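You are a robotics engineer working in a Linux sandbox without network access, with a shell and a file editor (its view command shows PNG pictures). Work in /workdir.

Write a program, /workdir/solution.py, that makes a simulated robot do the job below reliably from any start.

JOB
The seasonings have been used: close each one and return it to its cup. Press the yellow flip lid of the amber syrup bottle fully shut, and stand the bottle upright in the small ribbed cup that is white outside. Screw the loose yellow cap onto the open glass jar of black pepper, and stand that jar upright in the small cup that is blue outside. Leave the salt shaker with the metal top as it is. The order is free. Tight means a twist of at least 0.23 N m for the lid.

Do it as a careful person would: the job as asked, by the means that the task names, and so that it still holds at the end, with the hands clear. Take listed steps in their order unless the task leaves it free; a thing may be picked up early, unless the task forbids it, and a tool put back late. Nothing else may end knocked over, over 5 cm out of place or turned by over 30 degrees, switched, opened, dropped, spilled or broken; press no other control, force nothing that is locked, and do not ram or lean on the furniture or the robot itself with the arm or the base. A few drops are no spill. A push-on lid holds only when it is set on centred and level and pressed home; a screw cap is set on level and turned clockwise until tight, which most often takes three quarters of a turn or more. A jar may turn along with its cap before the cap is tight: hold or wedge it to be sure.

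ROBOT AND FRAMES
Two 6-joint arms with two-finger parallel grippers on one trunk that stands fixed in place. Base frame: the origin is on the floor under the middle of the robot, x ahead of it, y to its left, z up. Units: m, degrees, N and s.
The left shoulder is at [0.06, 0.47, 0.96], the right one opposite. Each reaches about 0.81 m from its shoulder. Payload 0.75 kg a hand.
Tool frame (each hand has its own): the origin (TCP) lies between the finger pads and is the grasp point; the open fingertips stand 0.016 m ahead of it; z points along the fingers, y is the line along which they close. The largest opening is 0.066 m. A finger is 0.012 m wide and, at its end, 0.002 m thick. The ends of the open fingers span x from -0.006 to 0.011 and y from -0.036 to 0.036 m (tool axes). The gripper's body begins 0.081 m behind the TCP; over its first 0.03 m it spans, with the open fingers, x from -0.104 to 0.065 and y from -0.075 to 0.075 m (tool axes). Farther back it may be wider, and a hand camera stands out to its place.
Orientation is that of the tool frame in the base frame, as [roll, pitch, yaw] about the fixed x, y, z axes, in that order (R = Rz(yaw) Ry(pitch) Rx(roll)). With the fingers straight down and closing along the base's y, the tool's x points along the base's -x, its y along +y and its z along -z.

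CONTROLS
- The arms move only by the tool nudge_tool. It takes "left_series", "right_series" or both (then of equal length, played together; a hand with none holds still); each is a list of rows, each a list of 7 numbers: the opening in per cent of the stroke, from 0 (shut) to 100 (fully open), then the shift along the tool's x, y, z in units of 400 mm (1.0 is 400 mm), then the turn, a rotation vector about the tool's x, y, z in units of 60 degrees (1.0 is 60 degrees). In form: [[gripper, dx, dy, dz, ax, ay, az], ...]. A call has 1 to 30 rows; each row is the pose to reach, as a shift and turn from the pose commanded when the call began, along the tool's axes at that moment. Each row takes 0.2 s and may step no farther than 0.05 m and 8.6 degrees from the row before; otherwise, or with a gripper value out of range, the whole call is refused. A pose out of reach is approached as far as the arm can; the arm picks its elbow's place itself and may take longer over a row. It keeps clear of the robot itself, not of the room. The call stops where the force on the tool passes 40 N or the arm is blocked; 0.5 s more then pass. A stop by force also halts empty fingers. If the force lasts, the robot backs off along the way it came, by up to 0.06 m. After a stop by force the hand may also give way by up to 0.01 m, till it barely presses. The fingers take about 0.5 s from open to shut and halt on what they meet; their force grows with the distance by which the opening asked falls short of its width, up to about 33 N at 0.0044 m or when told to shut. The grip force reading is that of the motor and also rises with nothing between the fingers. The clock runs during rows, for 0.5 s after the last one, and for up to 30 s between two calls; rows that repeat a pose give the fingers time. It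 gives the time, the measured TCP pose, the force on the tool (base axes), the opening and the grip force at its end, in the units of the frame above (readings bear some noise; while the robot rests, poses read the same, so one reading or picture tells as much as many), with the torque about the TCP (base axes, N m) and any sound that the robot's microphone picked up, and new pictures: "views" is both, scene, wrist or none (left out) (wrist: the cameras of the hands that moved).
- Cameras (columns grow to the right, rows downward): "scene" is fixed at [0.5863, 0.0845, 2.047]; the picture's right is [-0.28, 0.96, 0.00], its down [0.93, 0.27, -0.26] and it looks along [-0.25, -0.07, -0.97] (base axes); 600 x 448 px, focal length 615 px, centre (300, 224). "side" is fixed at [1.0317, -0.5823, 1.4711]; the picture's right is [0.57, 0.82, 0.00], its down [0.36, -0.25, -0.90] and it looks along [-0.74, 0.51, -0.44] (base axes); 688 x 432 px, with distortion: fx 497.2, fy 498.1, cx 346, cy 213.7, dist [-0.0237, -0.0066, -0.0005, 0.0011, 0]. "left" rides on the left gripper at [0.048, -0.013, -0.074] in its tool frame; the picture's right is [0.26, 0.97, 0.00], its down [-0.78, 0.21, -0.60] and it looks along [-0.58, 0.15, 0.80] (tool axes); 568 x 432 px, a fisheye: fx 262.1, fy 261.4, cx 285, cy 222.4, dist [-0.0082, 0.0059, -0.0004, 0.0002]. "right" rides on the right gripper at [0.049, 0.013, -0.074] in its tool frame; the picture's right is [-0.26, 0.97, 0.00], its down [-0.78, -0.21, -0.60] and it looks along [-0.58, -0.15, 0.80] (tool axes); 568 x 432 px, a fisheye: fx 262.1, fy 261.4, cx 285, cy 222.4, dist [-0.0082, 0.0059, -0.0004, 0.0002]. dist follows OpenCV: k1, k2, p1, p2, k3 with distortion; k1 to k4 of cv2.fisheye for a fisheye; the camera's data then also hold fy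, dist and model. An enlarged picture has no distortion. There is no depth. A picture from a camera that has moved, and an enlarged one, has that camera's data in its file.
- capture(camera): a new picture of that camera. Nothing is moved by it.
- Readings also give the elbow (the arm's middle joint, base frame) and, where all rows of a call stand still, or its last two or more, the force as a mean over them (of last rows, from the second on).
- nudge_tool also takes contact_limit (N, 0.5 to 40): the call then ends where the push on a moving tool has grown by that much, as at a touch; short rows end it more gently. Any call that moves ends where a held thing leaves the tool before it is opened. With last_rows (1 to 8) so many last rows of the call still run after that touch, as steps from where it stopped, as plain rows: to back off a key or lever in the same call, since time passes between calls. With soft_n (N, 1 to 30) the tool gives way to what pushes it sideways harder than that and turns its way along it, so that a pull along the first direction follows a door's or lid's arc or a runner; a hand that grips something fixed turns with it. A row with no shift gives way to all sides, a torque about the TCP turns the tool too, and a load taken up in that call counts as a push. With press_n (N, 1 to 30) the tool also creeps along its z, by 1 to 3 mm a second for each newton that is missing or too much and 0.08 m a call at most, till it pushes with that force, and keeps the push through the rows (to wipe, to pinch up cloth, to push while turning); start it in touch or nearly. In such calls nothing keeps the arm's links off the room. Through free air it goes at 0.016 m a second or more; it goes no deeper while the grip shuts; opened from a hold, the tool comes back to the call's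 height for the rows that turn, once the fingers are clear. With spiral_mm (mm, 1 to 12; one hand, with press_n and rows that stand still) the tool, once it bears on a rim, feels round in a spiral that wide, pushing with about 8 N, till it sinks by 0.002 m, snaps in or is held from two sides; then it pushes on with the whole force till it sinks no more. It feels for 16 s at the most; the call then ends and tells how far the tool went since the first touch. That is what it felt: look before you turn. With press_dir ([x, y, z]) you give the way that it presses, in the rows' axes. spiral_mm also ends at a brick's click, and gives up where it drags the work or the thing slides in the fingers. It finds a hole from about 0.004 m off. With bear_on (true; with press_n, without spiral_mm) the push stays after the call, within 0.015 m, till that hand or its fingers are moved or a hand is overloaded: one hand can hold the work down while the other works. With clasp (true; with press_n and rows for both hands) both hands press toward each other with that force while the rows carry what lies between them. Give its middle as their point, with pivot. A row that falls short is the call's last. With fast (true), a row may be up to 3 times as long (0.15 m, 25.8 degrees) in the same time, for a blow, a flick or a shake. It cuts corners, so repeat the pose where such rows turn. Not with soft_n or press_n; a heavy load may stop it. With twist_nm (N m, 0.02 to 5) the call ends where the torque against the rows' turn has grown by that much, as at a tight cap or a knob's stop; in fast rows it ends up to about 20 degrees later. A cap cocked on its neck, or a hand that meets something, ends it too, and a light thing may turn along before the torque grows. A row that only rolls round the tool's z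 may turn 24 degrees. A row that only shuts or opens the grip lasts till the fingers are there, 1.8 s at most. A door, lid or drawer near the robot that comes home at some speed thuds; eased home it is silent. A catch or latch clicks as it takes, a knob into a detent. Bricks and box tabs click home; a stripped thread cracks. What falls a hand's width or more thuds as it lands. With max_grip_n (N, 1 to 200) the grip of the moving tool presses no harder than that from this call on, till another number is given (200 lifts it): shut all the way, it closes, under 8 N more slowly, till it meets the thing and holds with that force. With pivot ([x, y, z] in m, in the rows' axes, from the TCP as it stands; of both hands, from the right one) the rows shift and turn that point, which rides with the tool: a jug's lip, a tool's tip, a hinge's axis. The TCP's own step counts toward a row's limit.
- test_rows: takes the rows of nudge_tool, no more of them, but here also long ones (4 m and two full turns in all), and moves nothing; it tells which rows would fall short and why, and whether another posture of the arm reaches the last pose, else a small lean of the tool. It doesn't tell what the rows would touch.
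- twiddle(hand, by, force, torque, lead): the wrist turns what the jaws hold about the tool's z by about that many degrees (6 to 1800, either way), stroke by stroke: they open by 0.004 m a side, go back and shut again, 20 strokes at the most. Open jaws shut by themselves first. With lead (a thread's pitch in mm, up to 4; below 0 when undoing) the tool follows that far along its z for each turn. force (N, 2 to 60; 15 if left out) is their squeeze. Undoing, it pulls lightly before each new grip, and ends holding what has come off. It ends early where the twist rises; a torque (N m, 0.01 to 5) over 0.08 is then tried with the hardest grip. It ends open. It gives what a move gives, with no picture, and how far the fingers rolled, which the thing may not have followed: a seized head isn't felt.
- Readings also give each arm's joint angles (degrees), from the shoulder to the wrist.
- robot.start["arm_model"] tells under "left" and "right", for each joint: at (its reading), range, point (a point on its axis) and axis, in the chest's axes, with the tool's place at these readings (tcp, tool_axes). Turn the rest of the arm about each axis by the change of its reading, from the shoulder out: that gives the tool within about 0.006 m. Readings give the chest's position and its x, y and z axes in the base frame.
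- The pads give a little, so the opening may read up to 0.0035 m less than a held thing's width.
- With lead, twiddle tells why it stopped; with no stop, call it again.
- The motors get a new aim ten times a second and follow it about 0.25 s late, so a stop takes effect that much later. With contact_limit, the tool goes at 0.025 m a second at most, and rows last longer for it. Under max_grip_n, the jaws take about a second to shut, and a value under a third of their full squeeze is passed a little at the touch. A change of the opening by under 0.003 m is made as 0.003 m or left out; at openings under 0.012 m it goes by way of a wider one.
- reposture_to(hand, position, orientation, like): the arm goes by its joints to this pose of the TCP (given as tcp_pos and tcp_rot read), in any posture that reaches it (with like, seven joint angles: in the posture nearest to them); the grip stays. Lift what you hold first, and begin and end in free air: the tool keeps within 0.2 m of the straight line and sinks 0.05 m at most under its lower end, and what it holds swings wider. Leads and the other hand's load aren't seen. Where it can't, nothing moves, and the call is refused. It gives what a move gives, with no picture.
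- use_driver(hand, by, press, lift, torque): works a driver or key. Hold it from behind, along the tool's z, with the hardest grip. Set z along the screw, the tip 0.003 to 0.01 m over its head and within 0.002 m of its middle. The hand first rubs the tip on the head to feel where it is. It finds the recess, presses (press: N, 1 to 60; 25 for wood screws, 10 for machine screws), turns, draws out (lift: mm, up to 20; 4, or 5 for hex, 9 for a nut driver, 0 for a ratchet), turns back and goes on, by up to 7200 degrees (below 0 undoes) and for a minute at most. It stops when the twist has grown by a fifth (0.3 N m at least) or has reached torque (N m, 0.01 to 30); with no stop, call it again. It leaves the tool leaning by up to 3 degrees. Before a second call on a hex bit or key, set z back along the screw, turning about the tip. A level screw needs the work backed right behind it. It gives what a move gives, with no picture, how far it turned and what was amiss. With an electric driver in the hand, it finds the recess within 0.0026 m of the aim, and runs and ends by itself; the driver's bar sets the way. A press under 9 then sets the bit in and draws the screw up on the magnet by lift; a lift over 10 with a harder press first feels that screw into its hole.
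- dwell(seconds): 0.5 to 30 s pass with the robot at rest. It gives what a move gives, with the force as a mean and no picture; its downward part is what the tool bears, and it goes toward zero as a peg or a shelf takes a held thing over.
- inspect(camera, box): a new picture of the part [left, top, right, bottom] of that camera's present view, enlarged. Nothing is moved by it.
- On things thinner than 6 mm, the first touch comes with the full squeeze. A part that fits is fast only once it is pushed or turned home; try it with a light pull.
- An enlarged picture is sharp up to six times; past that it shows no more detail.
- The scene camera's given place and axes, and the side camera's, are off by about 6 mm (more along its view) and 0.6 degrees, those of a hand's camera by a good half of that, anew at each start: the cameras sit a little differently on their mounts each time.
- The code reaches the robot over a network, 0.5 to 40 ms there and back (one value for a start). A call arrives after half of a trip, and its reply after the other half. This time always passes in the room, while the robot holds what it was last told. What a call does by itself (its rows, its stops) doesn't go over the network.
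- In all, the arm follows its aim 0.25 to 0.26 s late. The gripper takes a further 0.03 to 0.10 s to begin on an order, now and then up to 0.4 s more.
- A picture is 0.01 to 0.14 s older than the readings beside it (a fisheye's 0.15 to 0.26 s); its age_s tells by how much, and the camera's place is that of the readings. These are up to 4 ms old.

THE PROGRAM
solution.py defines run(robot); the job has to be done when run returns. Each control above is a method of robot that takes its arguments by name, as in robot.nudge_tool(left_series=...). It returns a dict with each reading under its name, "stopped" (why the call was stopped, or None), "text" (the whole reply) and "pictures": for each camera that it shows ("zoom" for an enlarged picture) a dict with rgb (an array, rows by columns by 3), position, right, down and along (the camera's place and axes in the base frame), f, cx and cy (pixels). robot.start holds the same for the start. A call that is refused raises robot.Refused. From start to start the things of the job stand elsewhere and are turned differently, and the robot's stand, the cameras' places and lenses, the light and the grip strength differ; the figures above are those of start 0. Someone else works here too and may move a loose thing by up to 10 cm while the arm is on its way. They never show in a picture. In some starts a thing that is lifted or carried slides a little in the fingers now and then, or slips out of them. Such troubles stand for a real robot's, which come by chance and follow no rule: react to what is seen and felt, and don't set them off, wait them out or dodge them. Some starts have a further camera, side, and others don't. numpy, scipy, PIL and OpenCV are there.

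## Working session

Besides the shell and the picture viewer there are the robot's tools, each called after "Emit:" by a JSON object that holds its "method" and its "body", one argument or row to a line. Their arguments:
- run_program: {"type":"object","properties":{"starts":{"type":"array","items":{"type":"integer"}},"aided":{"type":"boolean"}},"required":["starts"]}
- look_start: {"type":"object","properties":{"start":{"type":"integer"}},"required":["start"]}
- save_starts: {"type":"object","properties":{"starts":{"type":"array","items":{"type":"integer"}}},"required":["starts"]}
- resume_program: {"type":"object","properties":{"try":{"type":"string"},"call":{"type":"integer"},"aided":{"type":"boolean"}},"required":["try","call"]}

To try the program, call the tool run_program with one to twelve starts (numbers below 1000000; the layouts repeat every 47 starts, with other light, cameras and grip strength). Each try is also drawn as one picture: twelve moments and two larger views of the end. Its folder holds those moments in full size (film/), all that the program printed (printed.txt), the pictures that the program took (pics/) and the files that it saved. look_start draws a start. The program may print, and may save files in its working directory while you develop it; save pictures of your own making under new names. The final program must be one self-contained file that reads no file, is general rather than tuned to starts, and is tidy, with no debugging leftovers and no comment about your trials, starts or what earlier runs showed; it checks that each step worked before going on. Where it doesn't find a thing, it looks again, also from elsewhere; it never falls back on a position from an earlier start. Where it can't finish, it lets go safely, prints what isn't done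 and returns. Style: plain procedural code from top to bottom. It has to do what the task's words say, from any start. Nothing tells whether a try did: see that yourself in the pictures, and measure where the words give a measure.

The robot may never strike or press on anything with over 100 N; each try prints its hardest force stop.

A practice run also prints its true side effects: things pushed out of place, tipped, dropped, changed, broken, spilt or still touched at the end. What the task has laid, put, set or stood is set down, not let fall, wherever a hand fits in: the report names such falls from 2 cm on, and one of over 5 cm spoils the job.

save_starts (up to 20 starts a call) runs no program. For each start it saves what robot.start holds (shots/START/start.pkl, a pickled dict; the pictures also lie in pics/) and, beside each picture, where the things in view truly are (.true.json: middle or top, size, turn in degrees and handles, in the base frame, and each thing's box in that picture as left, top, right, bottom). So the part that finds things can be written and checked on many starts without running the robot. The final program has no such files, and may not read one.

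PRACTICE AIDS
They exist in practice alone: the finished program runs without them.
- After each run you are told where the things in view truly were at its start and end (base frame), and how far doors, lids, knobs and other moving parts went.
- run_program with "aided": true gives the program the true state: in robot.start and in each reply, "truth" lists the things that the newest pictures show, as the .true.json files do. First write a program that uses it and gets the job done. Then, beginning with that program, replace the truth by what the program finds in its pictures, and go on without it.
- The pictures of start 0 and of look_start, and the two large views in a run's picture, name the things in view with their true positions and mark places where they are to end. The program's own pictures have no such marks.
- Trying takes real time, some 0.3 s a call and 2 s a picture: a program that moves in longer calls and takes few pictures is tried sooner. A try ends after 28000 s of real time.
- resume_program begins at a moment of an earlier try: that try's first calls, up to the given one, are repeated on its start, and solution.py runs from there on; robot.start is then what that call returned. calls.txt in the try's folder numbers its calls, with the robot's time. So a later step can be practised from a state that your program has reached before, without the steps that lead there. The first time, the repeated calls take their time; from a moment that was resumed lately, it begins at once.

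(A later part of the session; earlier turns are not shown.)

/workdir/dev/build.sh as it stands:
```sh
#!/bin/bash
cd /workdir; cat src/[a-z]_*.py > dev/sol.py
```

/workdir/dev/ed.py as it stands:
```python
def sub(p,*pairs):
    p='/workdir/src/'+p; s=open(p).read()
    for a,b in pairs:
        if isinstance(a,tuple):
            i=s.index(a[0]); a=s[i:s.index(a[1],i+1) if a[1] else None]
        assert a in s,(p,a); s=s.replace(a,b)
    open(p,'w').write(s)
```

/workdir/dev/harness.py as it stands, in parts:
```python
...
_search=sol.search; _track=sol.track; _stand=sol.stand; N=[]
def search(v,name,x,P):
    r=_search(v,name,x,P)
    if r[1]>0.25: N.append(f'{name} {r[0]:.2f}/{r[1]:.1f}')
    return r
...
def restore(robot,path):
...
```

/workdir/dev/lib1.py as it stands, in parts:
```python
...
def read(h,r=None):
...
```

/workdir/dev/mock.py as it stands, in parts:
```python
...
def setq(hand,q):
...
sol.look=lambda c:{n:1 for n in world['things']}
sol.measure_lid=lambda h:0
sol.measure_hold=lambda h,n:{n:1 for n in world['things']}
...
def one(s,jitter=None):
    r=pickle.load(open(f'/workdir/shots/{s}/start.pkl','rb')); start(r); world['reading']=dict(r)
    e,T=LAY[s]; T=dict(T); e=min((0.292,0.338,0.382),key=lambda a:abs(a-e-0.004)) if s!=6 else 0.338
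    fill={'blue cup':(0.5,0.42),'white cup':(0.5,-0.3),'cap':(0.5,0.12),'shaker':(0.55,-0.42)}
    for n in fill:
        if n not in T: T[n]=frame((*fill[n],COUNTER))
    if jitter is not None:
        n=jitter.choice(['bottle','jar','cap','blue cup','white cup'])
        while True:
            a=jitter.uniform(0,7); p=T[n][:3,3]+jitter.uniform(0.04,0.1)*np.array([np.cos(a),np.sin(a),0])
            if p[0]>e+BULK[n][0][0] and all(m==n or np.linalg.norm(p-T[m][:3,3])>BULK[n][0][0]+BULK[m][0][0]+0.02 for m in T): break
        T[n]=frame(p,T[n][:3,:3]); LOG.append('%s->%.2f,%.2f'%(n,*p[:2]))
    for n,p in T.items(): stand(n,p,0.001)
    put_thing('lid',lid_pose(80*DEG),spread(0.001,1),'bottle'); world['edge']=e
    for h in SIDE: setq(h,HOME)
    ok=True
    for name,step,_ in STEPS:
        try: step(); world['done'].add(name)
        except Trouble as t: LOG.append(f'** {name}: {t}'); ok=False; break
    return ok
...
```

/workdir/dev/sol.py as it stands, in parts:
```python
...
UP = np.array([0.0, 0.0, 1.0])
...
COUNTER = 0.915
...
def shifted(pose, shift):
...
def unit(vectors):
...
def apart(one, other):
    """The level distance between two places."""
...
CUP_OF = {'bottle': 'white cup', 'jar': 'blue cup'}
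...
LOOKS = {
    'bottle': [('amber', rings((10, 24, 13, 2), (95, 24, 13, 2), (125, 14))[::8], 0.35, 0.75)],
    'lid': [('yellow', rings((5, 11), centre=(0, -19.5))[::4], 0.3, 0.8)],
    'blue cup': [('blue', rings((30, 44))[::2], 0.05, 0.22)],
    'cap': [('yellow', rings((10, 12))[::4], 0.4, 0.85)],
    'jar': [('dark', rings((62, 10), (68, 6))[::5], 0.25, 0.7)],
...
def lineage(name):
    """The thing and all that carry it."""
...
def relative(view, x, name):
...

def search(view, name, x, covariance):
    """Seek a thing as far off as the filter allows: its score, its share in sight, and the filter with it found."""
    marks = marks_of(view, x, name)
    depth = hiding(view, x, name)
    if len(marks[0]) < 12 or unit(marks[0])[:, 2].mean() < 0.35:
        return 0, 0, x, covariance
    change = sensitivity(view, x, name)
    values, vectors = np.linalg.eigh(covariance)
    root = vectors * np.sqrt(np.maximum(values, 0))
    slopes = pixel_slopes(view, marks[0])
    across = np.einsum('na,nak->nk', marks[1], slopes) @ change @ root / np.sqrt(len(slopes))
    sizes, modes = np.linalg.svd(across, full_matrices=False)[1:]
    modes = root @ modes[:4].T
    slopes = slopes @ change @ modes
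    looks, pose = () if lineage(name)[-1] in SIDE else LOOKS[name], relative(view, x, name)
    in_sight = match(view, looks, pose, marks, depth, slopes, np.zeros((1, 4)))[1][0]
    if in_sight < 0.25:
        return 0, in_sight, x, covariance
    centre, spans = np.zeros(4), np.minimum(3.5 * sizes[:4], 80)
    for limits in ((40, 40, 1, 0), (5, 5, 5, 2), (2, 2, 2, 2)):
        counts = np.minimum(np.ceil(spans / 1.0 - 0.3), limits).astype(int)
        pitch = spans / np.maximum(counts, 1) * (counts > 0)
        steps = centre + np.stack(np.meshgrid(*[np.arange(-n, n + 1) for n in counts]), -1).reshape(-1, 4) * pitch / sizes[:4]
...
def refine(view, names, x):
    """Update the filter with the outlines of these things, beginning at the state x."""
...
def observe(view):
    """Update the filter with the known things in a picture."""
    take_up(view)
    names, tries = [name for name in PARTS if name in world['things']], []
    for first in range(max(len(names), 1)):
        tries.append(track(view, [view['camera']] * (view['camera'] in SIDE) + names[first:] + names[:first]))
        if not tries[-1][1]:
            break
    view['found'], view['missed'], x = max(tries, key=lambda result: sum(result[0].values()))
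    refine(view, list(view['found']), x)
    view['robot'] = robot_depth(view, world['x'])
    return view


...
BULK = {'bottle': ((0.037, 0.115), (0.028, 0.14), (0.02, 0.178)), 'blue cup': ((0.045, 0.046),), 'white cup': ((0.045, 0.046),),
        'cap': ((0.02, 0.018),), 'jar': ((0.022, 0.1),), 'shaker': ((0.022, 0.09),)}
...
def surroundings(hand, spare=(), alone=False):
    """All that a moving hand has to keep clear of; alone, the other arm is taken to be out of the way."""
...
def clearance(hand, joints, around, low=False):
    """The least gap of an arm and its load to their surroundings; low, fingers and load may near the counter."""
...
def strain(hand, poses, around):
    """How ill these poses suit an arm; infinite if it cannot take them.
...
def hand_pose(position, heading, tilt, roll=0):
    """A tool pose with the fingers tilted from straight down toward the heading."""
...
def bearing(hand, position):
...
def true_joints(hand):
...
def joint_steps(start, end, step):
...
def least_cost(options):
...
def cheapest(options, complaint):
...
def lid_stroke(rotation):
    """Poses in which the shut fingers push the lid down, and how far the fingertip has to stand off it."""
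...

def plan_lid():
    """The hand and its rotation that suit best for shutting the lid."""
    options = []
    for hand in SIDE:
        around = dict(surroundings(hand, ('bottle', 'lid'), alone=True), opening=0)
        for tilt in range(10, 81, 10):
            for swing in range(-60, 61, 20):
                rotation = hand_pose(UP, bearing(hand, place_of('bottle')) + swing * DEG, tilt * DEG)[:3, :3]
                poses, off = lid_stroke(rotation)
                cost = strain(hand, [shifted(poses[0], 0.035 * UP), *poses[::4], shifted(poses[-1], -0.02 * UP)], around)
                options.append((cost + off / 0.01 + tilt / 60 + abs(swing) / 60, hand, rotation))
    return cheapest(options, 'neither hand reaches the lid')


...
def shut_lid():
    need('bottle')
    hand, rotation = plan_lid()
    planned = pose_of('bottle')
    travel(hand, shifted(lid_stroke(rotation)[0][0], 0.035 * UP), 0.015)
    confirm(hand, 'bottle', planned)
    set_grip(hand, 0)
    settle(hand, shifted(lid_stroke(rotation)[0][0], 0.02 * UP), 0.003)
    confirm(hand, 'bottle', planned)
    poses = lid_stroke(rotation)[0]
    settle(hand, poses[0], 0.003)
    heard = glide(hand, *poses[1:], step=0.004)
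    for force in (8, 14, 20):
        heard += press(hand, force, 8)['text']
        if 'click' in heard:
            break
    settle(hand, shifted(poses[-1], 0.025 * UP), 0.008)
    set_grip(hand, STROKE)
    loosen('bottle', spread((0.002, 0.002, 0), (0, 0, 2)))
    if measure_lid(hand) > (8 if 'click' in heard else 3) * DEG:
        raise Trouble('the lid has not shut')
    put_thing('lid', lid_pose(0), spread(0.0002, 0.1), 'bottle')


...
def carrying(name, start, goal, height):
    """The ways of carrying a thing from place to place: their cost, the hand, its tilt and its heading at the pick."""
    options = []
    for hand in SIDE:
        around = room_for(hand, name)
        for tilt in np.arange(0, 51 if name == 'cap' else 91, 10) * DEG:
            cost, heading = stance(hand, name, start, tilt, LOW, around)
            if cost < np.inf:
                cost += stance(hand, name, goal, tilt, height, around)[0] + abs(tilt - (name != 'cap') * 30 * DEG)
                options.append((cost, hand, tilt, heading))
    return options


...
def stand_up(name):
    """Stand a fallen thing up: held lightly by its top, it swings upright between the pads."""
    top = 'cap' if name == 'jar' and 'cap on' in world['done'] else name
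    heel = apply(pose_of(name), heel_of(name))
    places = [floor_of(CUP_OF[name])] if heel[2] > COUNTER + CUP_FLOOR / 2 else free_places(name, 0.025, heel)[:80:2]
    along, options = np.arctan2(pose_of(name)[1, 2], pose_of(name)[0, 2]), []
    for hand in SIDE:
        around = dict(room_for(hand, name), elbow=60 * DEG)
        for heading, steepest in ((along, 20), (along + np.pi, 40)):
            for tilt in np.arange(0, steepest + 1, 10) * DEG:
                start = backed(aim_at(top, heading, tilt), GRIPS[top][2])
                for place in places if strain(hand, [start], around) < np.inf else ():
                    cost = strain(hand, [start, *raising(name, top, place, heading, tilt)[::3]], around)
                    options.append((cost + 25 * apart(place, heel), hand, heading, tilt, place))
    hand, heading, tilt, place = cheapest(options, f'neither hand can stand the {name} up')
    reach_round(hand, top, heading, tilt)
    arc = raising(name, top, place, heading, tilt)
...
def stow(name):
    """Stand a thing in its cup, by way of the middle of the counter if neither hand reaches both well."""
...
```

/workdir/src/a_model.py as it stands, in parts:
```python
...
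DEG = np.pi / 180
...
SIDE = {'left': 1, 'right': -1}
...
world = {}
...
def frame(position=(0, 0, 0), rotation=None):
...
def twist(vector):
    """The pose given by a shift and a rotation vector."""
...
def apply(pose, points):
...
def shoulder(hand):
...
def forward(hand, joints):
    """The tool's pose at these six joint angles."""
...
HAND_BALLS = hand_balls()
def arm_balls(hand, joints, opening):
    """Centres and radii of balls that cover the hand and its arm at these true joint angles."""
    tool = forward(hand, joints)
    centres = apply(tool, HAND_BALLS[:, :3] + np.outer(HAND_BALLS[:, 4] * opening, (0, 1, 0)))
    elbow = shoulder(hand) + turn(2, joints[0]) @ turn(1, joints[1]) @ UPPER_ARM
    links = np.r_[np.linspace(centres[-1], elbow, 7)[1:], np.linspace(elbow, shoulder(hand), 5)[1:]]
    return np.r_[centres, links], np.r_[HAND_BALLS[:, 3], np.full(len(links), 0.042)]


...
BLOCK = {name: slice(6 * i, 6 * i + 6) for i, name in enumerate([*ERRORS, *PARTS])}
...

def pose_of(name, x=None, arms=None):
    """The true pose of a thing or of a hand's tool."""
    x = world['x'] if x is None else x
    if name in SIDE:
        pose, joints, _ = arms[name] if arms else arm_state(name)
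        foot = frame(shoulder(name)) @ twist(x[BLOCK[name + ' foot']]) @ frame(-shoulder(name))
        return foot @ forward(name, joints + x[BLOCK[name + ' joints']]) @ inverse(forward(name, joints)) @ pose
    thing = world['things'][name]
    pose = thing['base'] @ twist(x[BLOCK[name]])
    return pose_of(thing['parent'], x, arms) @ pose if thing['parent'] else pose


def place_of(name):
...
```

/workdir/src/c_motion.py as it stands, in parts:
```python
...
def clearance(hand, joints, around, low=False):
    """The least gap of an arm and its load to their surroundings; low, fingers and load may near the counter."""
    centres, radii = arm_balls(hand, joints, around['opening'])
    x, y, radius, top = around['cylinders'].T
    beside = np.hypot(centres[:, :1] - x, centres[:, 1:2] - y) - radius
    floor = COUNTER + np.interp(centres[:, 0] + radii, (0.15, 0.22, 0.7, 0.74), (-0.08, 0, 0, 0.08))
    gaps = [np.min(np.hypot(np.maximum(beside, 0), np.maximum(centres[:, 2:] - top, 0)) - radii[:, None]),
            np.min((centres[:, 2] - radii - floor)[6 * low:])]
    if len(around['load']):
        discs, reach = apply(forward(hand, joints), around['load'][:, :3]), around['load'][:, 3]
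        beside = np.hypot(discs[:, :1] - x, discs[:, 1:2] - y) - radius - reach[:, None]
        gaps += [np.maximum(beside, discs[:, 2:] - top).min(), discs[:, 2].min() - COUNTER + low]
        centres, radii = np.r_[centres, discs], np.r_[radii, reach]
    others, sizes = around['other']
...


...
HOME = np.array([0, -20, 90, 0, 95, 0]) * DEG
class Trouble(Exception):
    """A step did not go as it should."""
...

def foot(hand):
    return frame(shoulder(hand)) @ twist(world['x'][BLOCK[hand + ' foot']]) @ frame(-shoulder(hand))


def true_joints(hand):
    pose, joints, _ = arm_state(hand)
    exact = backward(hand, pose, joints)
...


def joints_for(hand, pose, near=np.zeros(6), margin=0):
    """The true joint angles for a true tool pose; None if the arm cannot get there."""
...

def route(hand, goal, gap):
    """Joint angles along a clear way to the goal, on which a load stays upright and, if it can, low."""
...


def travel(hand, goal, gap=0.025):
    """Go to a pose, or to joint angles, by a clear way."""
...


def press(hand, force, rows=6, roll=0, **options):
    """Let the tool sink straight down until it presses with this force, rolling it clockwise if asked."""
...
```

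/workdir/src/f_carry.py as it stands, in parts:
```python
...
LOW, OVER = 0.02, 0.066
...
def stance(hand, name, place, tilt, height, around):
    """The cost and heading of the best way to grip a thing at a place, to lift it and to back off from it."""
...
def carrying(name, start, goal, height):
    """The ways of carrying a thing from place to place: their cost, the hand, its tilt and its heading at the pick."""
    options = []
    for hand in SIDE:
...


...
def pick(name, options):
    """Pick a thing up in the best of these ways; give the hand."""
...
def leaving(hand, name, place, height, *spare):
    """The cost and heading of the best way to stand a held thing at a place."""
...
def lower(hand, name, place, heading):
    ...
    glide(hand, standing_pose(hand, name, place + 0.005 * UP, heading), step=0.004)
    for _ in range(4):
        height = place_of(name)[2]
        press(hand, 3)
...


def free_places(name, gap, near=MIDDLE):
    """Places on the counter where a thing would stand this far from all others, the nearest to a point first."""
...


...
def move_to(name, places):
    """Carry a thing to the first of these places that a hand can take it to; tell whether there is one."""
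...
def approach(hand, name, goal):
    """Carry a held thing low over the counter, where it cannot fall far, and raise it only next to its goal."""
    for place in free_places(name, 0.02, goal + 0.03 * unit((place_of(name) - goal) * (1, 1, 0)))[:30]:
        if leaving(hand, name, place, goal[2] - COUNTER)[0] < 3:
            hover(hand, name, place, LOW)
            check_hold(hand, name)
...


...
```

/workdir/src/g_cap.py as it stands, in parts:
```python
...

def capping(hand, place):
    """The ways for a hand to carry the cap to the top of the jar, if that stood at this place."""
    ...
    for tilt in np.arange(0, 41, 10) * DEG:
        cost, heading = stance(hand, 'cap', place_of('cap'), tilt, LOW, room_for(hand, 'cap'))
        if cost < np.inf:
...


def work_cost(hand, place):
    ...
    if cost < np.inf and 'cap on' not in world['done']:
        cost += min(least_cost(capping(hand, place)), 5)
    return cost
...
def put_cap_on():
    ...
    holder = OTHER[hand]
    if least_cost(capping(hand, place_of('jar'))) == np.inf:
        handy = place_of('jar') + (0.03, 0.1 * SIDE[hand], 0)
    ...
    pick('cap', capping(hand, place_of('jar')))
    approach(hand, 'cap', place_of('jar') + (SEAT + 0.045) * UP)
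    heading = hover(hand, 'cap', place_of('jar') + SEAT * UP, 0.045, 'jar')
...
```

```bash
cd /workdir/dev; cat > /tmp/e.py <<'EOF'
from ed import sub
sub('a_model.py',
("""    tool = forward(hand, joints)
    centres = apply(tool, HAND_BALLS[:, :3] + np.outer(HAND_BALLS[:, 4] * opening, (0, 1, 0)))
""","""    centres = apply(forward(hand, joints), HAND_BALLS[:, :3] + np.outer(HAND_BALLS[:, 4] * opening, (0, 1, 0)))
"""),
("    return np.r_[centres, links], np.r_[HAND","    return apply(foot(hand), np.r_[centres, links]), np.r_[HAND"),
("def pose_of(name, x=None, arms=None):",'''def foot(hand, x=None):
    """How an arm as a whole stands off its drawn place."""
    x = world['x'] if x is None else x
    return frame(shoulder(hand)) @ twist(x[BLOCK[hand + ' foot']]) @ frame(-shoulder(hand))


def pose_of(name, x=None, arms=None):'''),
("""        foot = frame(shoulder(name)) @ twist(x[BLOCK[name + ' foot']]) @ frame(-shoulder(name))
        return foot @ forward""","        return foot(name, x) @ forward"))
sub('c_motion.py',
(("def foot(hand):","def true_joints"),""),
("apply(forward(hand, joints), around['load'][:, :3])","apply(foot(hand) @ forward(hand, joints), around['load'][:, :3])"))
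sub('f_carry.py',
(("    for _ in range(4):\n        height = place_of(name)[2]","def free_places"),
'''    for force in (3, 3, 3, 4, 5, 6):
        height = place_of(name)[2]
        press(hand, force)
        if height - place_of(name)[2] < 0.001 and height < place[2] + 0.003:
            break
    return abs(place_of(name)[2] - place[2]) < 0.007


'''))
sub('g_cap.py',
(("def capping(hand, place):","    options = []"),'''def capping(hand, start, place):
    """The ways for a hand to carry the cap from its start onto the jar, if that stood at this place."""
'''),
("stance(hand, 'cap', place_of('cap'), tilt, LOW","stance(hand, 'cap', start, tilt, LOW"),
("least_cost(capping(hand, place)), 5)","least_cost(capping(hand, place_of('cap'), place)), 6)"),
(("    if least_cost(capping(hand, place_of('jar'))) == np.inf:","    approach(hand, 'cap'"),
'''    direct = least_cost(capping(hand, place_of('cap'), place_of('jar')))
    move_to('cap', (place for place in free_places('cap', 0.04)[:200 * (direct > 6)]
                    if least_cost(capping(hand, place, place_of('jar'))) < 4))
    pick('cap', capping(hand, place_of('cap'), place_of('jar')))
'''))
s=open('mock.py').read()
s=s.replace("    for h in SIDE: setq(h,HOME)\n","""    if jitter is not None:
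        for h in SIDE:
            world['x'][BLOCK[h+' foot']][:3]=jitter.normal((0,0,0.003),(0.005,0.005,0.003)); world['x'][BLOCK[h+' joints']]=jitter.normal(0,(0.7,0.4,0.5,2.5,2,2.5))*DEG
        world['edge']+=jitter.uniform(-0.002,0.01)
    for h in SIDE: setq(h,HOME-world['x'][BLOCK[h+' joints']])
""").replace("sol.measure_lid=","sol.limit_grip=lambda *a:None\nsol.measure_lid=")
open('mock.py','w').write(s)
EOF
PYTHONPATH=. python /tmp/e.py; cd ..; bash dev/build.sh; export OMP_NUM_THREADS=1 OPENBLAS_NUM_THREADS=1; (timeout 570 python dev/mock.py j1 > /tmp/j1.txt 2>&1 &  timeout 570 python dev/mock.py j2 > /tmp/j2.txt 2>&1; wait); wc -l /tmp/j[12].txt; grep -h '\*\*\|Error' /tmp/j[12].txt | cut -c1-300; head -3 /tmp/j1.txt
```

```text
   47 /tmp/j1.txt
   47 /tmp/j2.txt
   94 total
16 blue cup->0.45,0.31 1.3 [bottle r90] 1.2 0.0 0.1 [jar l50] 1.3 0.7 6.3 [cap l20] 3.6 2.7 ** cap on: no clear way for the left arm 3s
44 cap->0.64,0.23 2.4 [bottle r90] 2.5 0.0 0.0 [jar l30] 0.1 0.0 5.4 [cap l30] 3.3 2.0 ** cap on: no clear way for the left arm 3s
0 jar->0.46,0.03 1.4 [bottle r50] 0.9 0.0 0.1 [jar l30] 0.0 0.0 2.4 [cap l0] 0.3 2.0 0.0 hold r@0.38,0.14 1.7 0.3 [jar l30] 1.3 1.1 1.3 4s
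1 white cup->0.53,-0.35 1.2 [bottle r40] 0.2 0.0 0.0 [jar l30] 0.0 0.0 5.2 [cap l10] 3.2 2.4 0.0 hold r@0.36,0.12 1.6 0.4 [jar l30] 1.3 1.0 1.3 7s
2 blue cup->0.46,0.32 2.4 [bottle r50] 0.4 0.0 0.0 [jar l30] 0.0 0.0 2.4 [cap l0] 0.4 2.0 0.1 hold r@0.38,0.14 1.7 0.4 [jar l30] 1.3 1.2 1.3 4s
```

```bash
cd /workdir; export OMP_NUM_THREADS=1 OPENBLAS_NUM_THREADS=1; grep -l '\*\*' /tmp/j[12].txt; grep -n '\*\*' /tmp/j[12].txt | cut -c1-30; cat > dev/t17.py <<'EOF'
import sys; sys.path.insert(0,'/workdir/dev')
import mock,sol,traceback
from sol import *
_r=sol.route
def route(hand,goal,gap):
    try: return _r(hand,goal,gap)
    except Trouble:
        around,start=surroundings(hand),true_joints(hand)
        print([f.name for f in traceback.extract_stack()[-5:]],'gap',gap,'%.4f %.4f'%(clearance(hand,start,around),clearance(hand,goal,around)))
        print(start/DEG,goal/DEG,forward(hand,start)[:3,3]*1000,forward(hand,goal)[:3,3]*1000)
        up=forward(hand,start)[2,:3]
        print([('%.0f/%.0f'%(1000*clearance(hand,j,around),np.arccos(min(1,forward(hand,j)[2,:3]@up))/DEG)) for j in joint_steps(start,goal,0.022)])
        print({n:(place_of(n)[:3]*1000).round().tolist() for n in BULK})
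        raise
sol.route=route
for a in sys.argv[1:]:
    j,s=map(int,a.split(':')); mock.one(s,np.random.default_rng(s+1000*j))
EOF
python dev/t17.py 1:16 1:44 2:16 2:44
```

```text
/tmp/j1.txt
/tmp/j2.txt
/tmp/j1.txt:17:16 blue cup->0.
/tmp/j2.txt:45:44 cap->0.64,0.
['put_cap_on', 'approach', 'hover', 'travel', 'route'] gap 0.02 0.0154 0.0161
[-45.75  35.96  59.11  11.98  68.65 -37.19] [-25.74  15.09  92.96 -17.87  60.34  58.53] [492.41  81.56 953.16] [454.9  220.42 953.16]
['3/1', '-8/2', '-17/3', '-18/4', '-18/5', '-18/5', '-16/6', '-10/6', '-19/6', '-27/6', '-27/5', '-26/5', '-18/4', '-9/3', '1/2', '9/1', '16/0']
{'bottle': [453.0, -383.0, 923.0], 'blue cup': [447.0, 314.0, 915.0], 'white cup': [453.0, -383.0, 915.0], 'cap': [500.0, 83.0, 935.0], 'jar': [421.0, 160.0, 915.0], 'shaker': [500.0, -507.0, 915.0]}
['put_cap_on', 'approach', 'hover', 'travel', 'route'] gap 0.02 0.0200 0.0200
[-27.73  40.24  55.23  19.38  60.77 -41.35] [-27.16  31.72  70.2  -29.37  85.61 106.34] [635.51 232.87 948.44] [443.68 163.26 948.44]
['17/3', '13/5', '11/8', '8/10', '5/12', '3/14', '1/16', '-0/17', '-2/18', '-2/19', '-3/20', '-3/20', '-4/21', '-4/20', '-3/20', '-3/20', '-2/19', '-1/18', '1/16', '2/15', '5/13', '7/11', '10/8', '13/6', '16/3', '20/0']
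{'bottle': [466.0, -262.0, 923.0], 'blue cup': [632.0, 363.0, 915.0], 'white cup': [466.0, -262.0, 915.0], 'cap': [637.0, 233.0, 935.0], 'jar': [380.0, 140.0, 915.0], 'shaker': [587.0, -350.0, 915.0]}
```

```bash
cd /workdir/dev; cat > /tmp/e.py <<'EOF'
from ed import sub
sub('c_motion.py',
(("def route(hand, goal, gap):","def travel("),
'''def partway(hand, start, end, share, level, shift=0):
    """Joint angles part of the way between two others; level, the tool goes straight and turns about the vertical."""
    joints = start + (end - start) * share
    pose = foot(hand) @ forward(hand, joints)
    if level:
        straight = foot(hand) @ ((1 - share) * forward(hand, start) + share * forward(hand, end))
        righting = Rotation.align_vectors(UP, pose[:3, :3] @ straight[2, :3])[0].as_matrix()
        pose = frame(straight[:3, 3], righting @ pose[:3, :3])
    return joints_for(hand, shifted(pose, shift), joints, -2 * DEG)


def route(hand, goal, gap):
    """Joint angles along a clear way to the goal, on which a load stays upright and, if it can, low."""
    around, start = surroundings(hand), true_joints(hand)
    tightest = min(clearance(hand, start, around), clearance(hand, goal, around))
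    gap = min(gap, tightest - 0.2 * abs(tightest))
    loaded, elbow = len(around['load']) > 0, min(start[2], goal[2], 80 * DEG) - 3 * DEG
    chance = np.random.default_rng(0)
    for attempt in range(900):
        wide, high = min(0.03 + 0.001 * (attempt % 300), 0.25), attempt // 300 / 2 if loaded else 1
        stops = [partway(hand, start, goal, share, loaded, wide * chance.uniform((-1, -1, 0), (1, 1, high)))
                 for share in (() if attempt == 0 else (0.5,) if attempt % 2 else (0.15, 0.85))]
        if any(stop is None for stop in stops):
            continue
        path = [start]
        for joints in (partway(hand, a, b, share, loaded) for a, b in zip([start] + stops, stops + [goal])
                       for share in np.linspace(0, 1, len(joint_steps(a, b, 0.022)) + 1)[1:]):
            if joints is None or joints[2] < elbow or abs(joints - path[-1]).max() > 20 * DEG or clearance(hand, joints, around) < gap:
                break
            path.append(joints)
        else:
            return path[1:]
    raise Trouble(f'no clear way for the {hand} arm')


'''))
EOF
PYTHONPATH=. python /tmp/e.py; cd ..; bash dev/build.sh; export OMP_NUM_THREADS=1 OPENBLAS_NUM_THREADS=1; python dev/t17.py 1:16 2:44; (timeout 540 python dev/mock.py j3 > /tmp/j1.txt 2>&1 &  timeout 540 python dev/mock.py j4 > /tmp/j2.txt 2>&1; wait); wc -l /tmp/j[12].txt; grep '\*\*\|Error' /tmp/j[12].txt | cut -c1-300
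```

```text
['put_cap_on', 'approach', 'hover', 'travel', 'route'] gap 0.02 0.0154 0.0161
[-45.75  35.96  59.11  11.98  68.65 -37.19] [-25.74  15.09  92.96 -17.87  60.34  58.53] [492.41  81.56 953.16] [454.9  220.42 953.16]
['3/1', '-8/2', '-17/3', '-18/4', '-18/5', '-18/5', '-16/6', '-10/6', '-19/6', '-27/6', '-27/5', '-26/5', '-18/4', '-9/3', '1/2', '9/1', '16/0']
{'bottle': [453.0, -383.0, 923.0], 'blue cup': [447.0, 314.0, 915.0], 'white cup': [453.0, -383.0, 915.0], 'cap': [500.0, 83.0, 935.0], 'jar': [421.0, 160.0, 915.0], 'shaker': [500.0, -507.0, 915.0]}
   47 /tmp/j1.txt
   47 /tmp/j2.txt
   94 total
/tmp/j1.txt:1 jar->0.51,-0.03 1.2 [bottle r40] 0.2 0.0 0.0 [jar r50] 0.4 0.0 5.0 [cap l10] 3.0 2.4 ** cap on: no clear way for the left arm 6s
/tmp/j1.txt:16 blue cup->0.44,0.32 1.5 [bottle r90] 1.1 0.0 0.1 [jar l50] 1.2 0.7 5.2 [cap l20] 2.5 2.7 ** cap on: no clear way for the left arm 4s
/tmp/j2.txt:1 white cup->0.43,-0.40 1.2 [bottle r40] 0.2 0.0 0.0 [jar l30] 0.0 0.0 4.7 [cap l10] 2.8 2.3 ** cap on: no clear way for the left arm 6s
```

```bash
cd /workdir/dev; cat > /tmp/e.py <<'EOF'
from ed import sub
sub('c_motion.py',
("def route(hand, goal, gap):",'''def detours(loaded):
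    """Ways to try, as stops given by their share of the way and their shift: small ones first, for a load low ones."""
    chance = np.random.default_rng(0)
    yield []
    for high in (not loaded, True):
        for wide in np.linspace(0.03, 0.25, 150):
            for shares in ((0.5,), (0.15, 0.85)):
                yield [(share, wide * chance.uniform((-1, -1, 0), (1, 1, high))) for share in shares]
            yield [(share, wide * high * chance.uniform() * UP) for share in (0, 1)]


def route(hand, goal, gap):'''),
(("    chance = np.random.default_rng(0)\n    for attempt","        if any(stop is None"),
'''    for detour in detours(loaded):
        stops = [partway(hand, start, goal, share, loaded, shift) for share, shift in detour]
'''))
sub('f_carry.py',
("""    for place in free_places(name, 0.02, goal + 0.03 * unit((place_of(name) - goal) * (1, 1, 0)))[:30]:
        if leaving(hand, name, place, goal[2] - COUNTER)[0] < 3:
""","""    for place in free_places(name, 0.02, goal + 0.03 * unit((place_of(name) - goal) * (1, 1, 0)))[:30]:
        if apart(place, goal) < apart(place_of(name), goal) - 0.04 and leaving(hand, name, place, goal[2] - COUNTER)[0] < 3:
"""))
EOF
PYTHONPATH=. python /tmp/e.py; cd ..; bash dev/build.sh; export OMP_NUM_THREADS=1 OPENBLAS_NUM_THREADS=1; python dev/t17.py 1:16 2:44 3:1 3:16 4:1; (timeout 540 python dev/mock.py j5 > /tmp/j1.txt 2>&1 &  timeout 540 python dev/mock.py j6 > /tmp/j2.txt 2>&1; wait); wc -l /tmp/j[12].txt; grep '\*\*\|Error' /tmp/j[12].txt | cut -c1-300
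```

```text
['put_cap_on', 'approach', 'hover', 'travel', 'route'] gap 0.02 0.0162 0.0159
[-47.29  36.39  56.71   7.47  80.2  -48.42] [-36.22  10.18  98.27  -8.29  65.17  51.97] [451.42  83.81 952.75] [382.97 201.03 952.75]
['7/1', '0/1', '-5/2', '-6/2', '-7/3', '-6/3', '-5/3', '-3/3', '-11/3', '-21/3', '-27/3', '-27/3', '-27/3', '-23/2', '-13/2', '-4/1', '6/1', '16/0']
{'bottle': [433.0, -398.0, 923.0], 'blue cup': [521.0, 182.0, 915.0], 'white cup': [433.0, -398.0, 915.0], 'cap': [450.0, 84.0, 935.0], 'jar': [360.0, 140.0, 915.0], 'shaker': [450.0, -506.0, 915.0]}
   47 /tmp/j1.txt
   47 /tmp/j2.txt
   94 total
/tmp/j1.txt:16 blue cup->0.56,0.33 1.4 [bottle r90] 1.1 0.0 0.1 [jar l50] 1.8 0.7 6.6 [cap l20] 2.8 1.4 ** cap on: no clear way for the left arm 3s
/tmp/j2.txt:1 white cup->0.52,-0.41 1.2 [bottle r40] 0.2 0.0 0.0 [jar l30] 0.0 0.0 5.0 [cap l10] 3.0 2.3 ** cap on: no clear way for the left arm 6s
/tmp/j2.txt:17 bottle->0.58,-0.34 2.0 [bottle r40] 0.3 0.0 ** bottle: no clear way for the right arm 1s
/tmp/j2.txt:31 bottle->0.60,-0.02 ** lid: neither hand reaches the lid 0s
```

```bash
cd /workdir/dev; cat > /tmp/e.py <<'EOF'
from ed import sub
sub('c_motion.py',
("    for detour in detours(loaded):\n","    for detour in detours(loaded):\n        elbow -= 0.04 * DEG\n"))
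sub('f_carry.py',("apart(place_of(name), goal) - 0.04","apart(place_of(name), goal) - 0.06"))
EOF
PYTHONPATH=. python /tmp/e.py; cd ..; bash dev/build.sh; export OMP_NUM_THREADS=1 OPENBLAS_NUM_THREADS=1; python dev/t17.py 4:1 5:16 6:1 6:17; cat > /tmp/t.py <<'EOF'
import sys; sys.path.insert(0,'/workdir/dev')
import mock,sol
from sol import *
mock.one(31,np.random.default_rng(31+6000))
print({n:(place_of(n)[:3]*1000).round().tolist() for n in BULK}, pose_of('bottle')[:3,1])
for hand in SIDE:
    around = dict(surroundings(hand, ('bottle', 'lid'), alone=True), opening=0)
    for tilt in range(40, 91, 10):
        o=[]
        for swing in range(-60, 61, 20):
            rotation = hand_pose(UP, bearing(hand, place_of('bottle')) + swing * DEG, tilt * DEG)[:3, :3]
            poses, off = lid_stroke(rotation)
            P=[shifted(poses[0], 0.035 * UP), *poses[::4], shifted(poses[-1], -0.02 * UP)]
            J=[joints_for(hand,p,np.zeros(6),3*DEG) for p in P]
            o.append('-' if any(j is None for j in J) else '%.0f/%.0f/%.1f'%(1000*min(clearance(hand,j,around,True) for j in J),np.ptp(np.array(J)[:,3])/DEG,strain(hand,P,around)))
        print(hand,tilt,o)
EOF
python /tmp/t.py
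```

```text
{'bottle': [599.0, -16.0, 915.0], 'blue cup': [410.0, 496.0, 915.0], 'white cup': [415.0, -102.0, 915.0], 'cap': [450.0, 386.0, 915.0], 'jar': [310.0, 277.0, 915.0], 'shaker': [450.0, -204.0, 915.0]} [ 1.   -0.03  0.  ]
left 40 ['-', '-', '-', '-', '-', '-', '-']
left 50 ['-', '-', '-', '-', '-', '-', '-']
left 60 ['-', '-', '-', '-', '-', '-', '-']
left 70 ['-', '-', '-', '-', '-', '-', '-']
left 80 ['-', '-', '-', '-', '-', '-', '-']
left 90 ['-', '-', '-', '-', '-', '-', '-']
right 40 ['-', '-', '-', '-', '-', '-', '-']
right 50 ['-', '-', '-', '-', '-', '-', '-']
right 60 ['-', '-', '-', '-', '-', '-', '-']
right 70 ['-', '-', '-', '-', '-', '-', '-']
right 80 ['-', '-', '-', '78/73/inf', '-', '-', '-']
right 90 ['-', '-', '72/164/8.0', '44/110/inf', '39/168/5.2', '-', '-']
```

```bash
cd /workdir/dev; cat > /tmp/e.py <<'EOF'
from ed import sub
sub('e_lid.py',
(("def plan_lid():","    options = []"),'''def shutting():
    """The ways of shutting the lid: their cost, the hand and its rotation."""
'''),
("    return cheapest(options, 'neither hand reaches the lid')","    return options"),
("    hand, rotation = plan_lid()\n","""    if least_cost(shutting()) == np.inf:
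        move_to('bottle', free_places('bottle', 0.05)[:20])
    hand, rotation = cheapest(shutting(), 'neither hand reaches the lid')
"""))
EOF
PYTHONPATH=. python /tmp/e.py; cd ..; bash dev/build.sh; cat > dev/q10.py <<'EOF'
import sys,glob,pickle,re; sys.path.insert(0,'/workdir/dev')
import sol
from sol import *
LAY=pickle.load(open('/workdir/dev/layouts.pkl','rb'))
for d in sys.argv[1:]:
    s=int(d.split('start')[1]); T=LAY[s%47][1]
    c=glob.glob(d+'/cp_lid_*')
    if not c: continue
    n,w,_=pickle.load(open(sorted(c,key=lambda f:int(f.split('_')[-1][:-4]))[0],'rb')); world.update(w)
    E={k:(place_of(k)-T[k][:3,3])[:2] for k in T if k in world['things']}; m=np.median(list(E.values()),0)
    L=open(d+'/log.txt').read().split('\n'); first=min(i for i,l in enumerate(L) if 'STEP' in l)
    print(s,'missing',[k for k in BULK if k not in world['things']],{k:(1000*(e-m)).round().tolist() for k,e in E.items() if np.linalg.norm(e-m)>0.006},[' '.join(l.split()[:4]) for l in L[first:] if 'DETECT' in l])
EOF
python dev/q10.py runs/033_* runs/029_*
```

```text
100 missing [] {} []
101 missing [] {} ['[22] DETECT blue cup', '[35] DETECT blue cup', '[49] DETECT blue cup', '[54] DETECT blue cup', '[59] DETECT blue cup', '[68] DETECT blue cup', '[69] DETECT blue cup', '[83] DETECT blue cup', '[173] DETECT blue cup', '[201] DETECT blue cup']
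102 missing [] {} []
103 missing [] {} []
104 missing [] {'shaker': [8.0, -3.0]} ['[22] DETECT blue cup', '[35] DETECT blue cup', '[49] DETECT blue cup', '[54] DETECT blue cup', '[60] DETECT blue cup', '[72] DETECT blue cup', '[73] DETECT blue cup', '[86] DETECT blue cup', '[106] DETECT blue cup', '[181] DETECT blue cup', '[195] DETECT blue cup']
105 missing [] {} []
110 missing [] {} ['[196] DETECT blue cup']
95 missing [] {'shaker': [3.0, -5.0]} []
96 missing [] {} []
97 missing [] {} []
98 missing [] {} []
99 missing [] {} ['[52] DETECT shaker False', '[64] DETECT white cup', '[65] DETECT white cup', '[82] DETECT white cup', '[82] DETECT shaker False', '[111] DETECT white cup', '[111] DETECT shaker False', '[131] DETECT white cup', '[151] DETECT white cup']
12 missing [] {} ['[50] DETECT shaker False', '[56] DETECT shaker False', '[78] DETECT shaker False', '[190] DETECT shaker False', '[194] DETECT shaker False']
15 missing [] {} []
23 missing [] {} []
30 missing [] {} ['[76] DETECT shaker False', '[81] DETECT shaker False', '[100] DETECT shaker False', '[209] DETECT shaker False', '[213] DETECT shaker False']
4 missing [] {} []
40 missing [] {} []
41 missing [] {} ['[77] DETECT shaker False', '[98] DETECT white cup', '[98] DETECT shaker False', '[200] DETECT white cup', '[200] DETECT shaker False', '[204] DETECT white cup', '[204] DETECT shaker False']
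6 missing [] {} ['[57] DETECT blue cup', '[57] DETECT cap False', '[57] DETECT jar False', '[62] DETECT blue cup', '[62] DETECT cap False', '[62] DETECT jar False', '[62] DETECT white cup', '[62] DETECT shaker False', '[106] DETECT blue cup', '[106] DETECT cap False', '[106] DETECT jar False', '[110] DETECT blue cup', '[110] DETECT cap False', '[110] DETECT jar False', '[110] DETECT white cup', '[110] DETECT shaker False', '[152] DETECT blue cup', '[152] DETECT cap False', '[152] DETECT jar False', '[157] DETECT blue cup', '[157] DETECT cap False', '[157] DETECT jar False', '[157] DETECT white cup', '[157] DETECT shaker False', '[198] DETECT blue cup', '[198] DETECT cap False', '[198] DETECT jar False', '[202] DETECT blue cup', '[202] DETECT cap False', '[202] DETECT jar False', '[202] DETECT white cup', '[202] DETECT shaker False', '[243] DETECT bottle False', '[243] DETECT cap False', '[243] DETECT white cup', '[243] DETECT shaker False', '[344] DETECT bottle False', '[344] DETECT white cup', '[344] DETECT shaker False', '[349] DETECT bottle False', '[349] DETECT white cup', '[349] DETECT shaker False']
```

```bash
cd /workdir; grep -h 'scene' runs/029_start6/log.txt | head -8 | cut -c1-170;  grep -h 'scene' runs/033_start101/log.txt | head -5 | cut -c1-170; grep -h 'scene' runs/033_start99/log.txt | sed -n '4,8p' | cut -c1-170; python dev/mo.py /tmp/m.png 2 760 runs/029_start6/o_057_scene.jpg runs/033_start101/o_022_scene.jpg runs/033_start99/o_064_scene.jpg runs/033_start104/o_022_scene.jpg
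```

```text
[5] LOOK 5 scene  | err  
[21] LOOK 5 scene  | err  
[21] LOOK 5 scene lid .48/1.0 bottle .00/.7 | err  bo(-7.1 -8.6) 
[21] LOOK 5 scene bottle .00/.7 lid .43/1.0 cap .00/1.0 | err  bo(0.2 -3.3) ca(4.9 -1.2) 
[21] LOOK 5 scene bottle .00/.7 lid .41/1.0 blue .00/1.0 cap .00/1.0 | err  bo(-3.9 -0.2) ca(-3.7 0.1) bl(-6.7 -5.3) 
[21] LOOK 5 scene bottle .00/.7 lid .43/1.0 blue .00/1.0 cap .00/1.0 white .00/1.0 | err  bo(-1.3 2.0) ca(-2.7 1.7) bl(-3.9 0.6) wh(1.9 2.5) 
[21] LOOK 5 scene bottle .00/.7 lid .51/1.0 blue .00/1.0 cap .00/1.0 jar .00/1.0 white .00/1.0 | err  bo(-1.0 3.6) ca(-2.5 3.5) bl(-3.9 2.1) wh(1.5 3.3) ja(-2.3 2.6) 
[21] LOOK 5 scene bottle .00/.7 lid .51/1.0 blue .00/1.0 cap .00/1.0 jar .00/1.0 white .00/1.0 shaker .02/1.0 | err  bo(-1.2 4.2) ca(-2.8 4.2) bl(-4.2 2.8) wh(1.3 3.7) ja
[5] LOOK 5 scene  | err  
[21] LOOK 5 scene bottle .84/.8 lid .67/1.0 cap .95/1.0 | err  
[21] LOOK 5 scene bottle .83/.8 lid .68/1.0 blue .29/1.0 cap .95/1.0 | err  
[21] LOOK 5 scene bottle .83/.8 lid .68/1.0 blue .24/1.0 cap .95/1.0 white .74/1.0 | err  
[21] LOOK 5 scene white .75/1.0 bottle .84/.8 lid .68/1.0 blue .27/1.0 cap .95/1.0 jar .45/1.0 | err  
[21] LOOK 5 scene bottle .82/.9 lid .77/1.0 blue .90/1.0 cap .97/1.0 jar .55/1.0 white .73/1.0 | err  
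[21] LOOK 5 scene bottle .81/.9 lid .78/1.0 blue .91/1.0 cap .97/1.0 jar .55/1.0 white .73/1.0 shaker .31/1.0 | err  
[22] LOOK 22 scene bottle .83/.9 lid .78/1.0 blue .90/1.0 cap .97/1.0 jar .55/1.0 white .74/1.0 shaker .39/1.0 | err  
[34] LOOK 34 scene bottle .79/.5 lid .72/.5 blue .90/1.0 cap .97/1.0 jar .57/1.0 white .67/.7 shaker .34/1.0 | err  
[48] LOOK 48 scene bottle .82/.4 lid .71/.3 blue .91/1.0 cap .97/1.0 jar .52/1.0 white .59/.6 shaker .31/1.0 | err  
```

View /tmp/m.png

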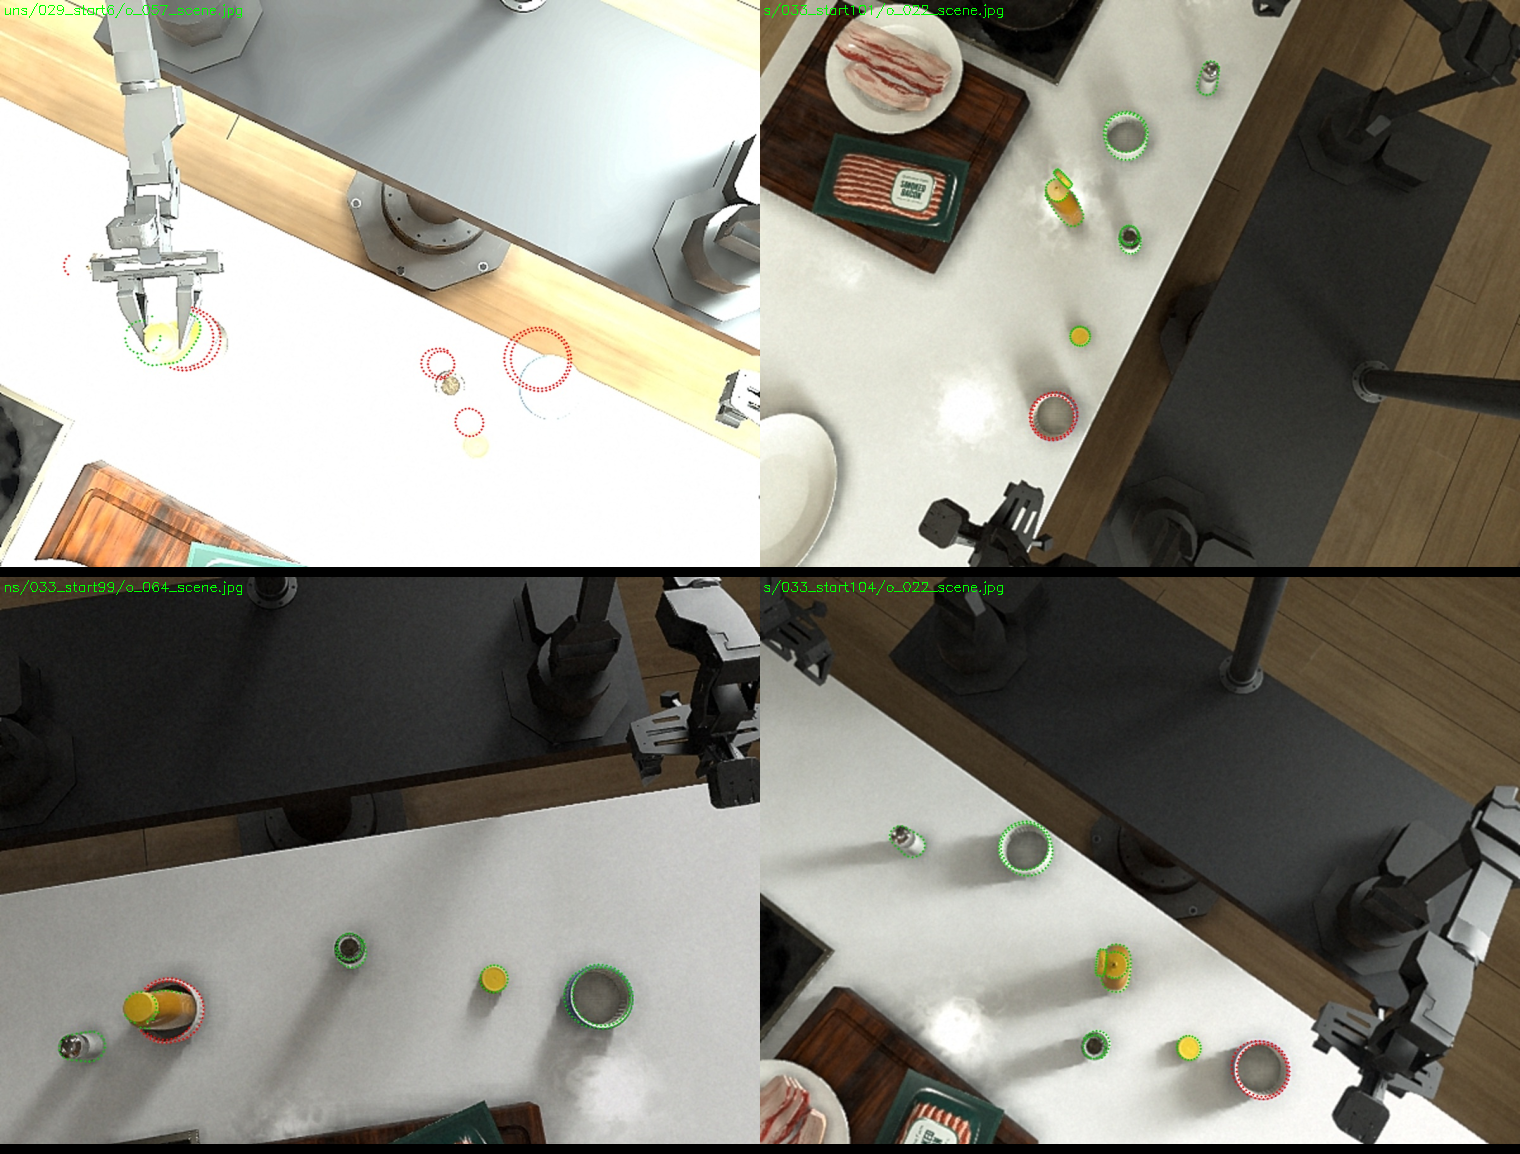

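```bash
cd /workdir/dev; cat > /tmp/e.py <<'EOF'
from ed import sub
sub('b_vision.py',
('''def search(view, name, x, covariance):
''','''def search(view, name, x, covariance, coloured=True):
'''),
("    looks, pose = () if lineage(name)[-1] in SIDE else LOOKS[name], relative(view, x, name)",
 "    looks, pose = LOOKS[name] if coloured and lineage(name)[-1] not in SIDE else (), relative(view, x, name)"),
("search(view, name, x, covariance)\n        if score >","search(view, name, x, covariance, coloured=name not in CUP_OF.values())\n        if score >"),
('''    """Update the filter with the known things in a picture."""''','''    """Update the filter with the known things in a picture; a scene picture that misses most of them tells nothing."""'''),
("    refine(view, list(view['found']), x)\n","""    if view['camera'] == 'scene' and len(view['missed']) >= len(view['found']):
        view['found'], view['missed'], x = {}, [], world['x']
    refine(view, list(view['found']), x)
"""))
sub('f_carry.py',("((along, 20), (along + np.pi, 40))","((along, 30), (along + np.pi, 50))"))
s=open('harness.py').read()
s=s.replace("def search(v,name,x,P):\n    r=_search(v,name,x,P)","def search(v,name,x,P,**k):\n    r=_search(v,name,x,P,**k)")
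open('harness.py','w').write(s)
EOF
PYTHONPATH=. python /tmp/e.py; cd ..; bash dev/build.sh; cp dev/exp.py dev/exp_full.py; cat > dev/exp.py <<'EOF'
import harness,sol
from sol import *
def f(robot):
    harness.restore(robot,'/workdir/runs/031_start15/cp_lying_192.pkl')
    stow('jar')
EOF
```

```text
(no output)
```

Emit:
{"method": "resume_program", "body": {
  "try": "031_start15",
  "call": 192,
  "aided": true
}}

```text
start 15: the program ran to its end; ended at 386 s after 22 calls; force stops 0; side effects: spice tipped; spice was dropped, not set down; picture: runs/034_start15/film.png
truly, at the start (base frame, m): cane syrup bottle flip lid middle [0.517, -0.245, 1.102], turned to 80.0 degrees (shut 0.0, open 150.0); cane syrup bottle middle [0.507, -0.229, 0.998], turned -150.0 degrees; fat dish top [0.381, -0.247, 0.923], turned -102.0 degrees; spice jar middle [0.5, -0.119, 0.965], turned 19.0 degrees; ramekin top [0.434, 0.164, 0.923], turned -99.0 degrees; salt shaker middle [0.5, -0.534, 0.959], turned -90.0 degrees; drippings dish middle [0.381, -0.247, 0.938], turned -102.0 degrees; ramekin middle [0.434, 0.164, 0.938], turned -99.0 degrees
truly, at the end (base frame, m): cane syrup bottle flip lid middle [0.38, -0.244, 1.094], turned to -0.0 degrees (shut 0.0, open 150.0); cane syrup bottle middle [0.381, -0.244, 1.006], turned -145.0 degrees; fat dish top [0.381, -0.247, 0.923], turned -102.0 degrees; spice jar middle [0.397, -0.108, 0.021], turned -33.0 degrees; ramekin top [0.434, 0.164, 0.923], turned -99.0 degrees; drippings dish middle [0.381, -0.247, 0.938], turned -102.0 degrees; ramekin middle [0.434, 0.164, 0.938], turned -99.0 degrees
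truly, parts that move: cane syrup bottle flip lid turns from 0 (shut) to 150 (open) degrees: 80 at the start, -0 to 80 on the way, -0 at the end
Traceback (most recent call last):
  File "/workdir/dev/harness.py", line 97, in g
    say('>>',name,*[x if isinstance(x,str) else '%.0f'%(x/DEG) for x in a if isinstance(x,(str,float))]); r=f(*a,**k)
                                                                                                            ~^^^^^^^^
  File "/workdir/dev/sol.py", line 1459, in stand_up
    confirm(hand, name, pose_of(name))
    ~~~~~~~^^^^^^^^^^^^^^^^^^^^^^^^^^^
  File "/workdir/dev/sol.py", line 1100, in confirm
    raise Trouble(f'the {name} is not where it was')
sol.Trouble: the jar is not where it was
```

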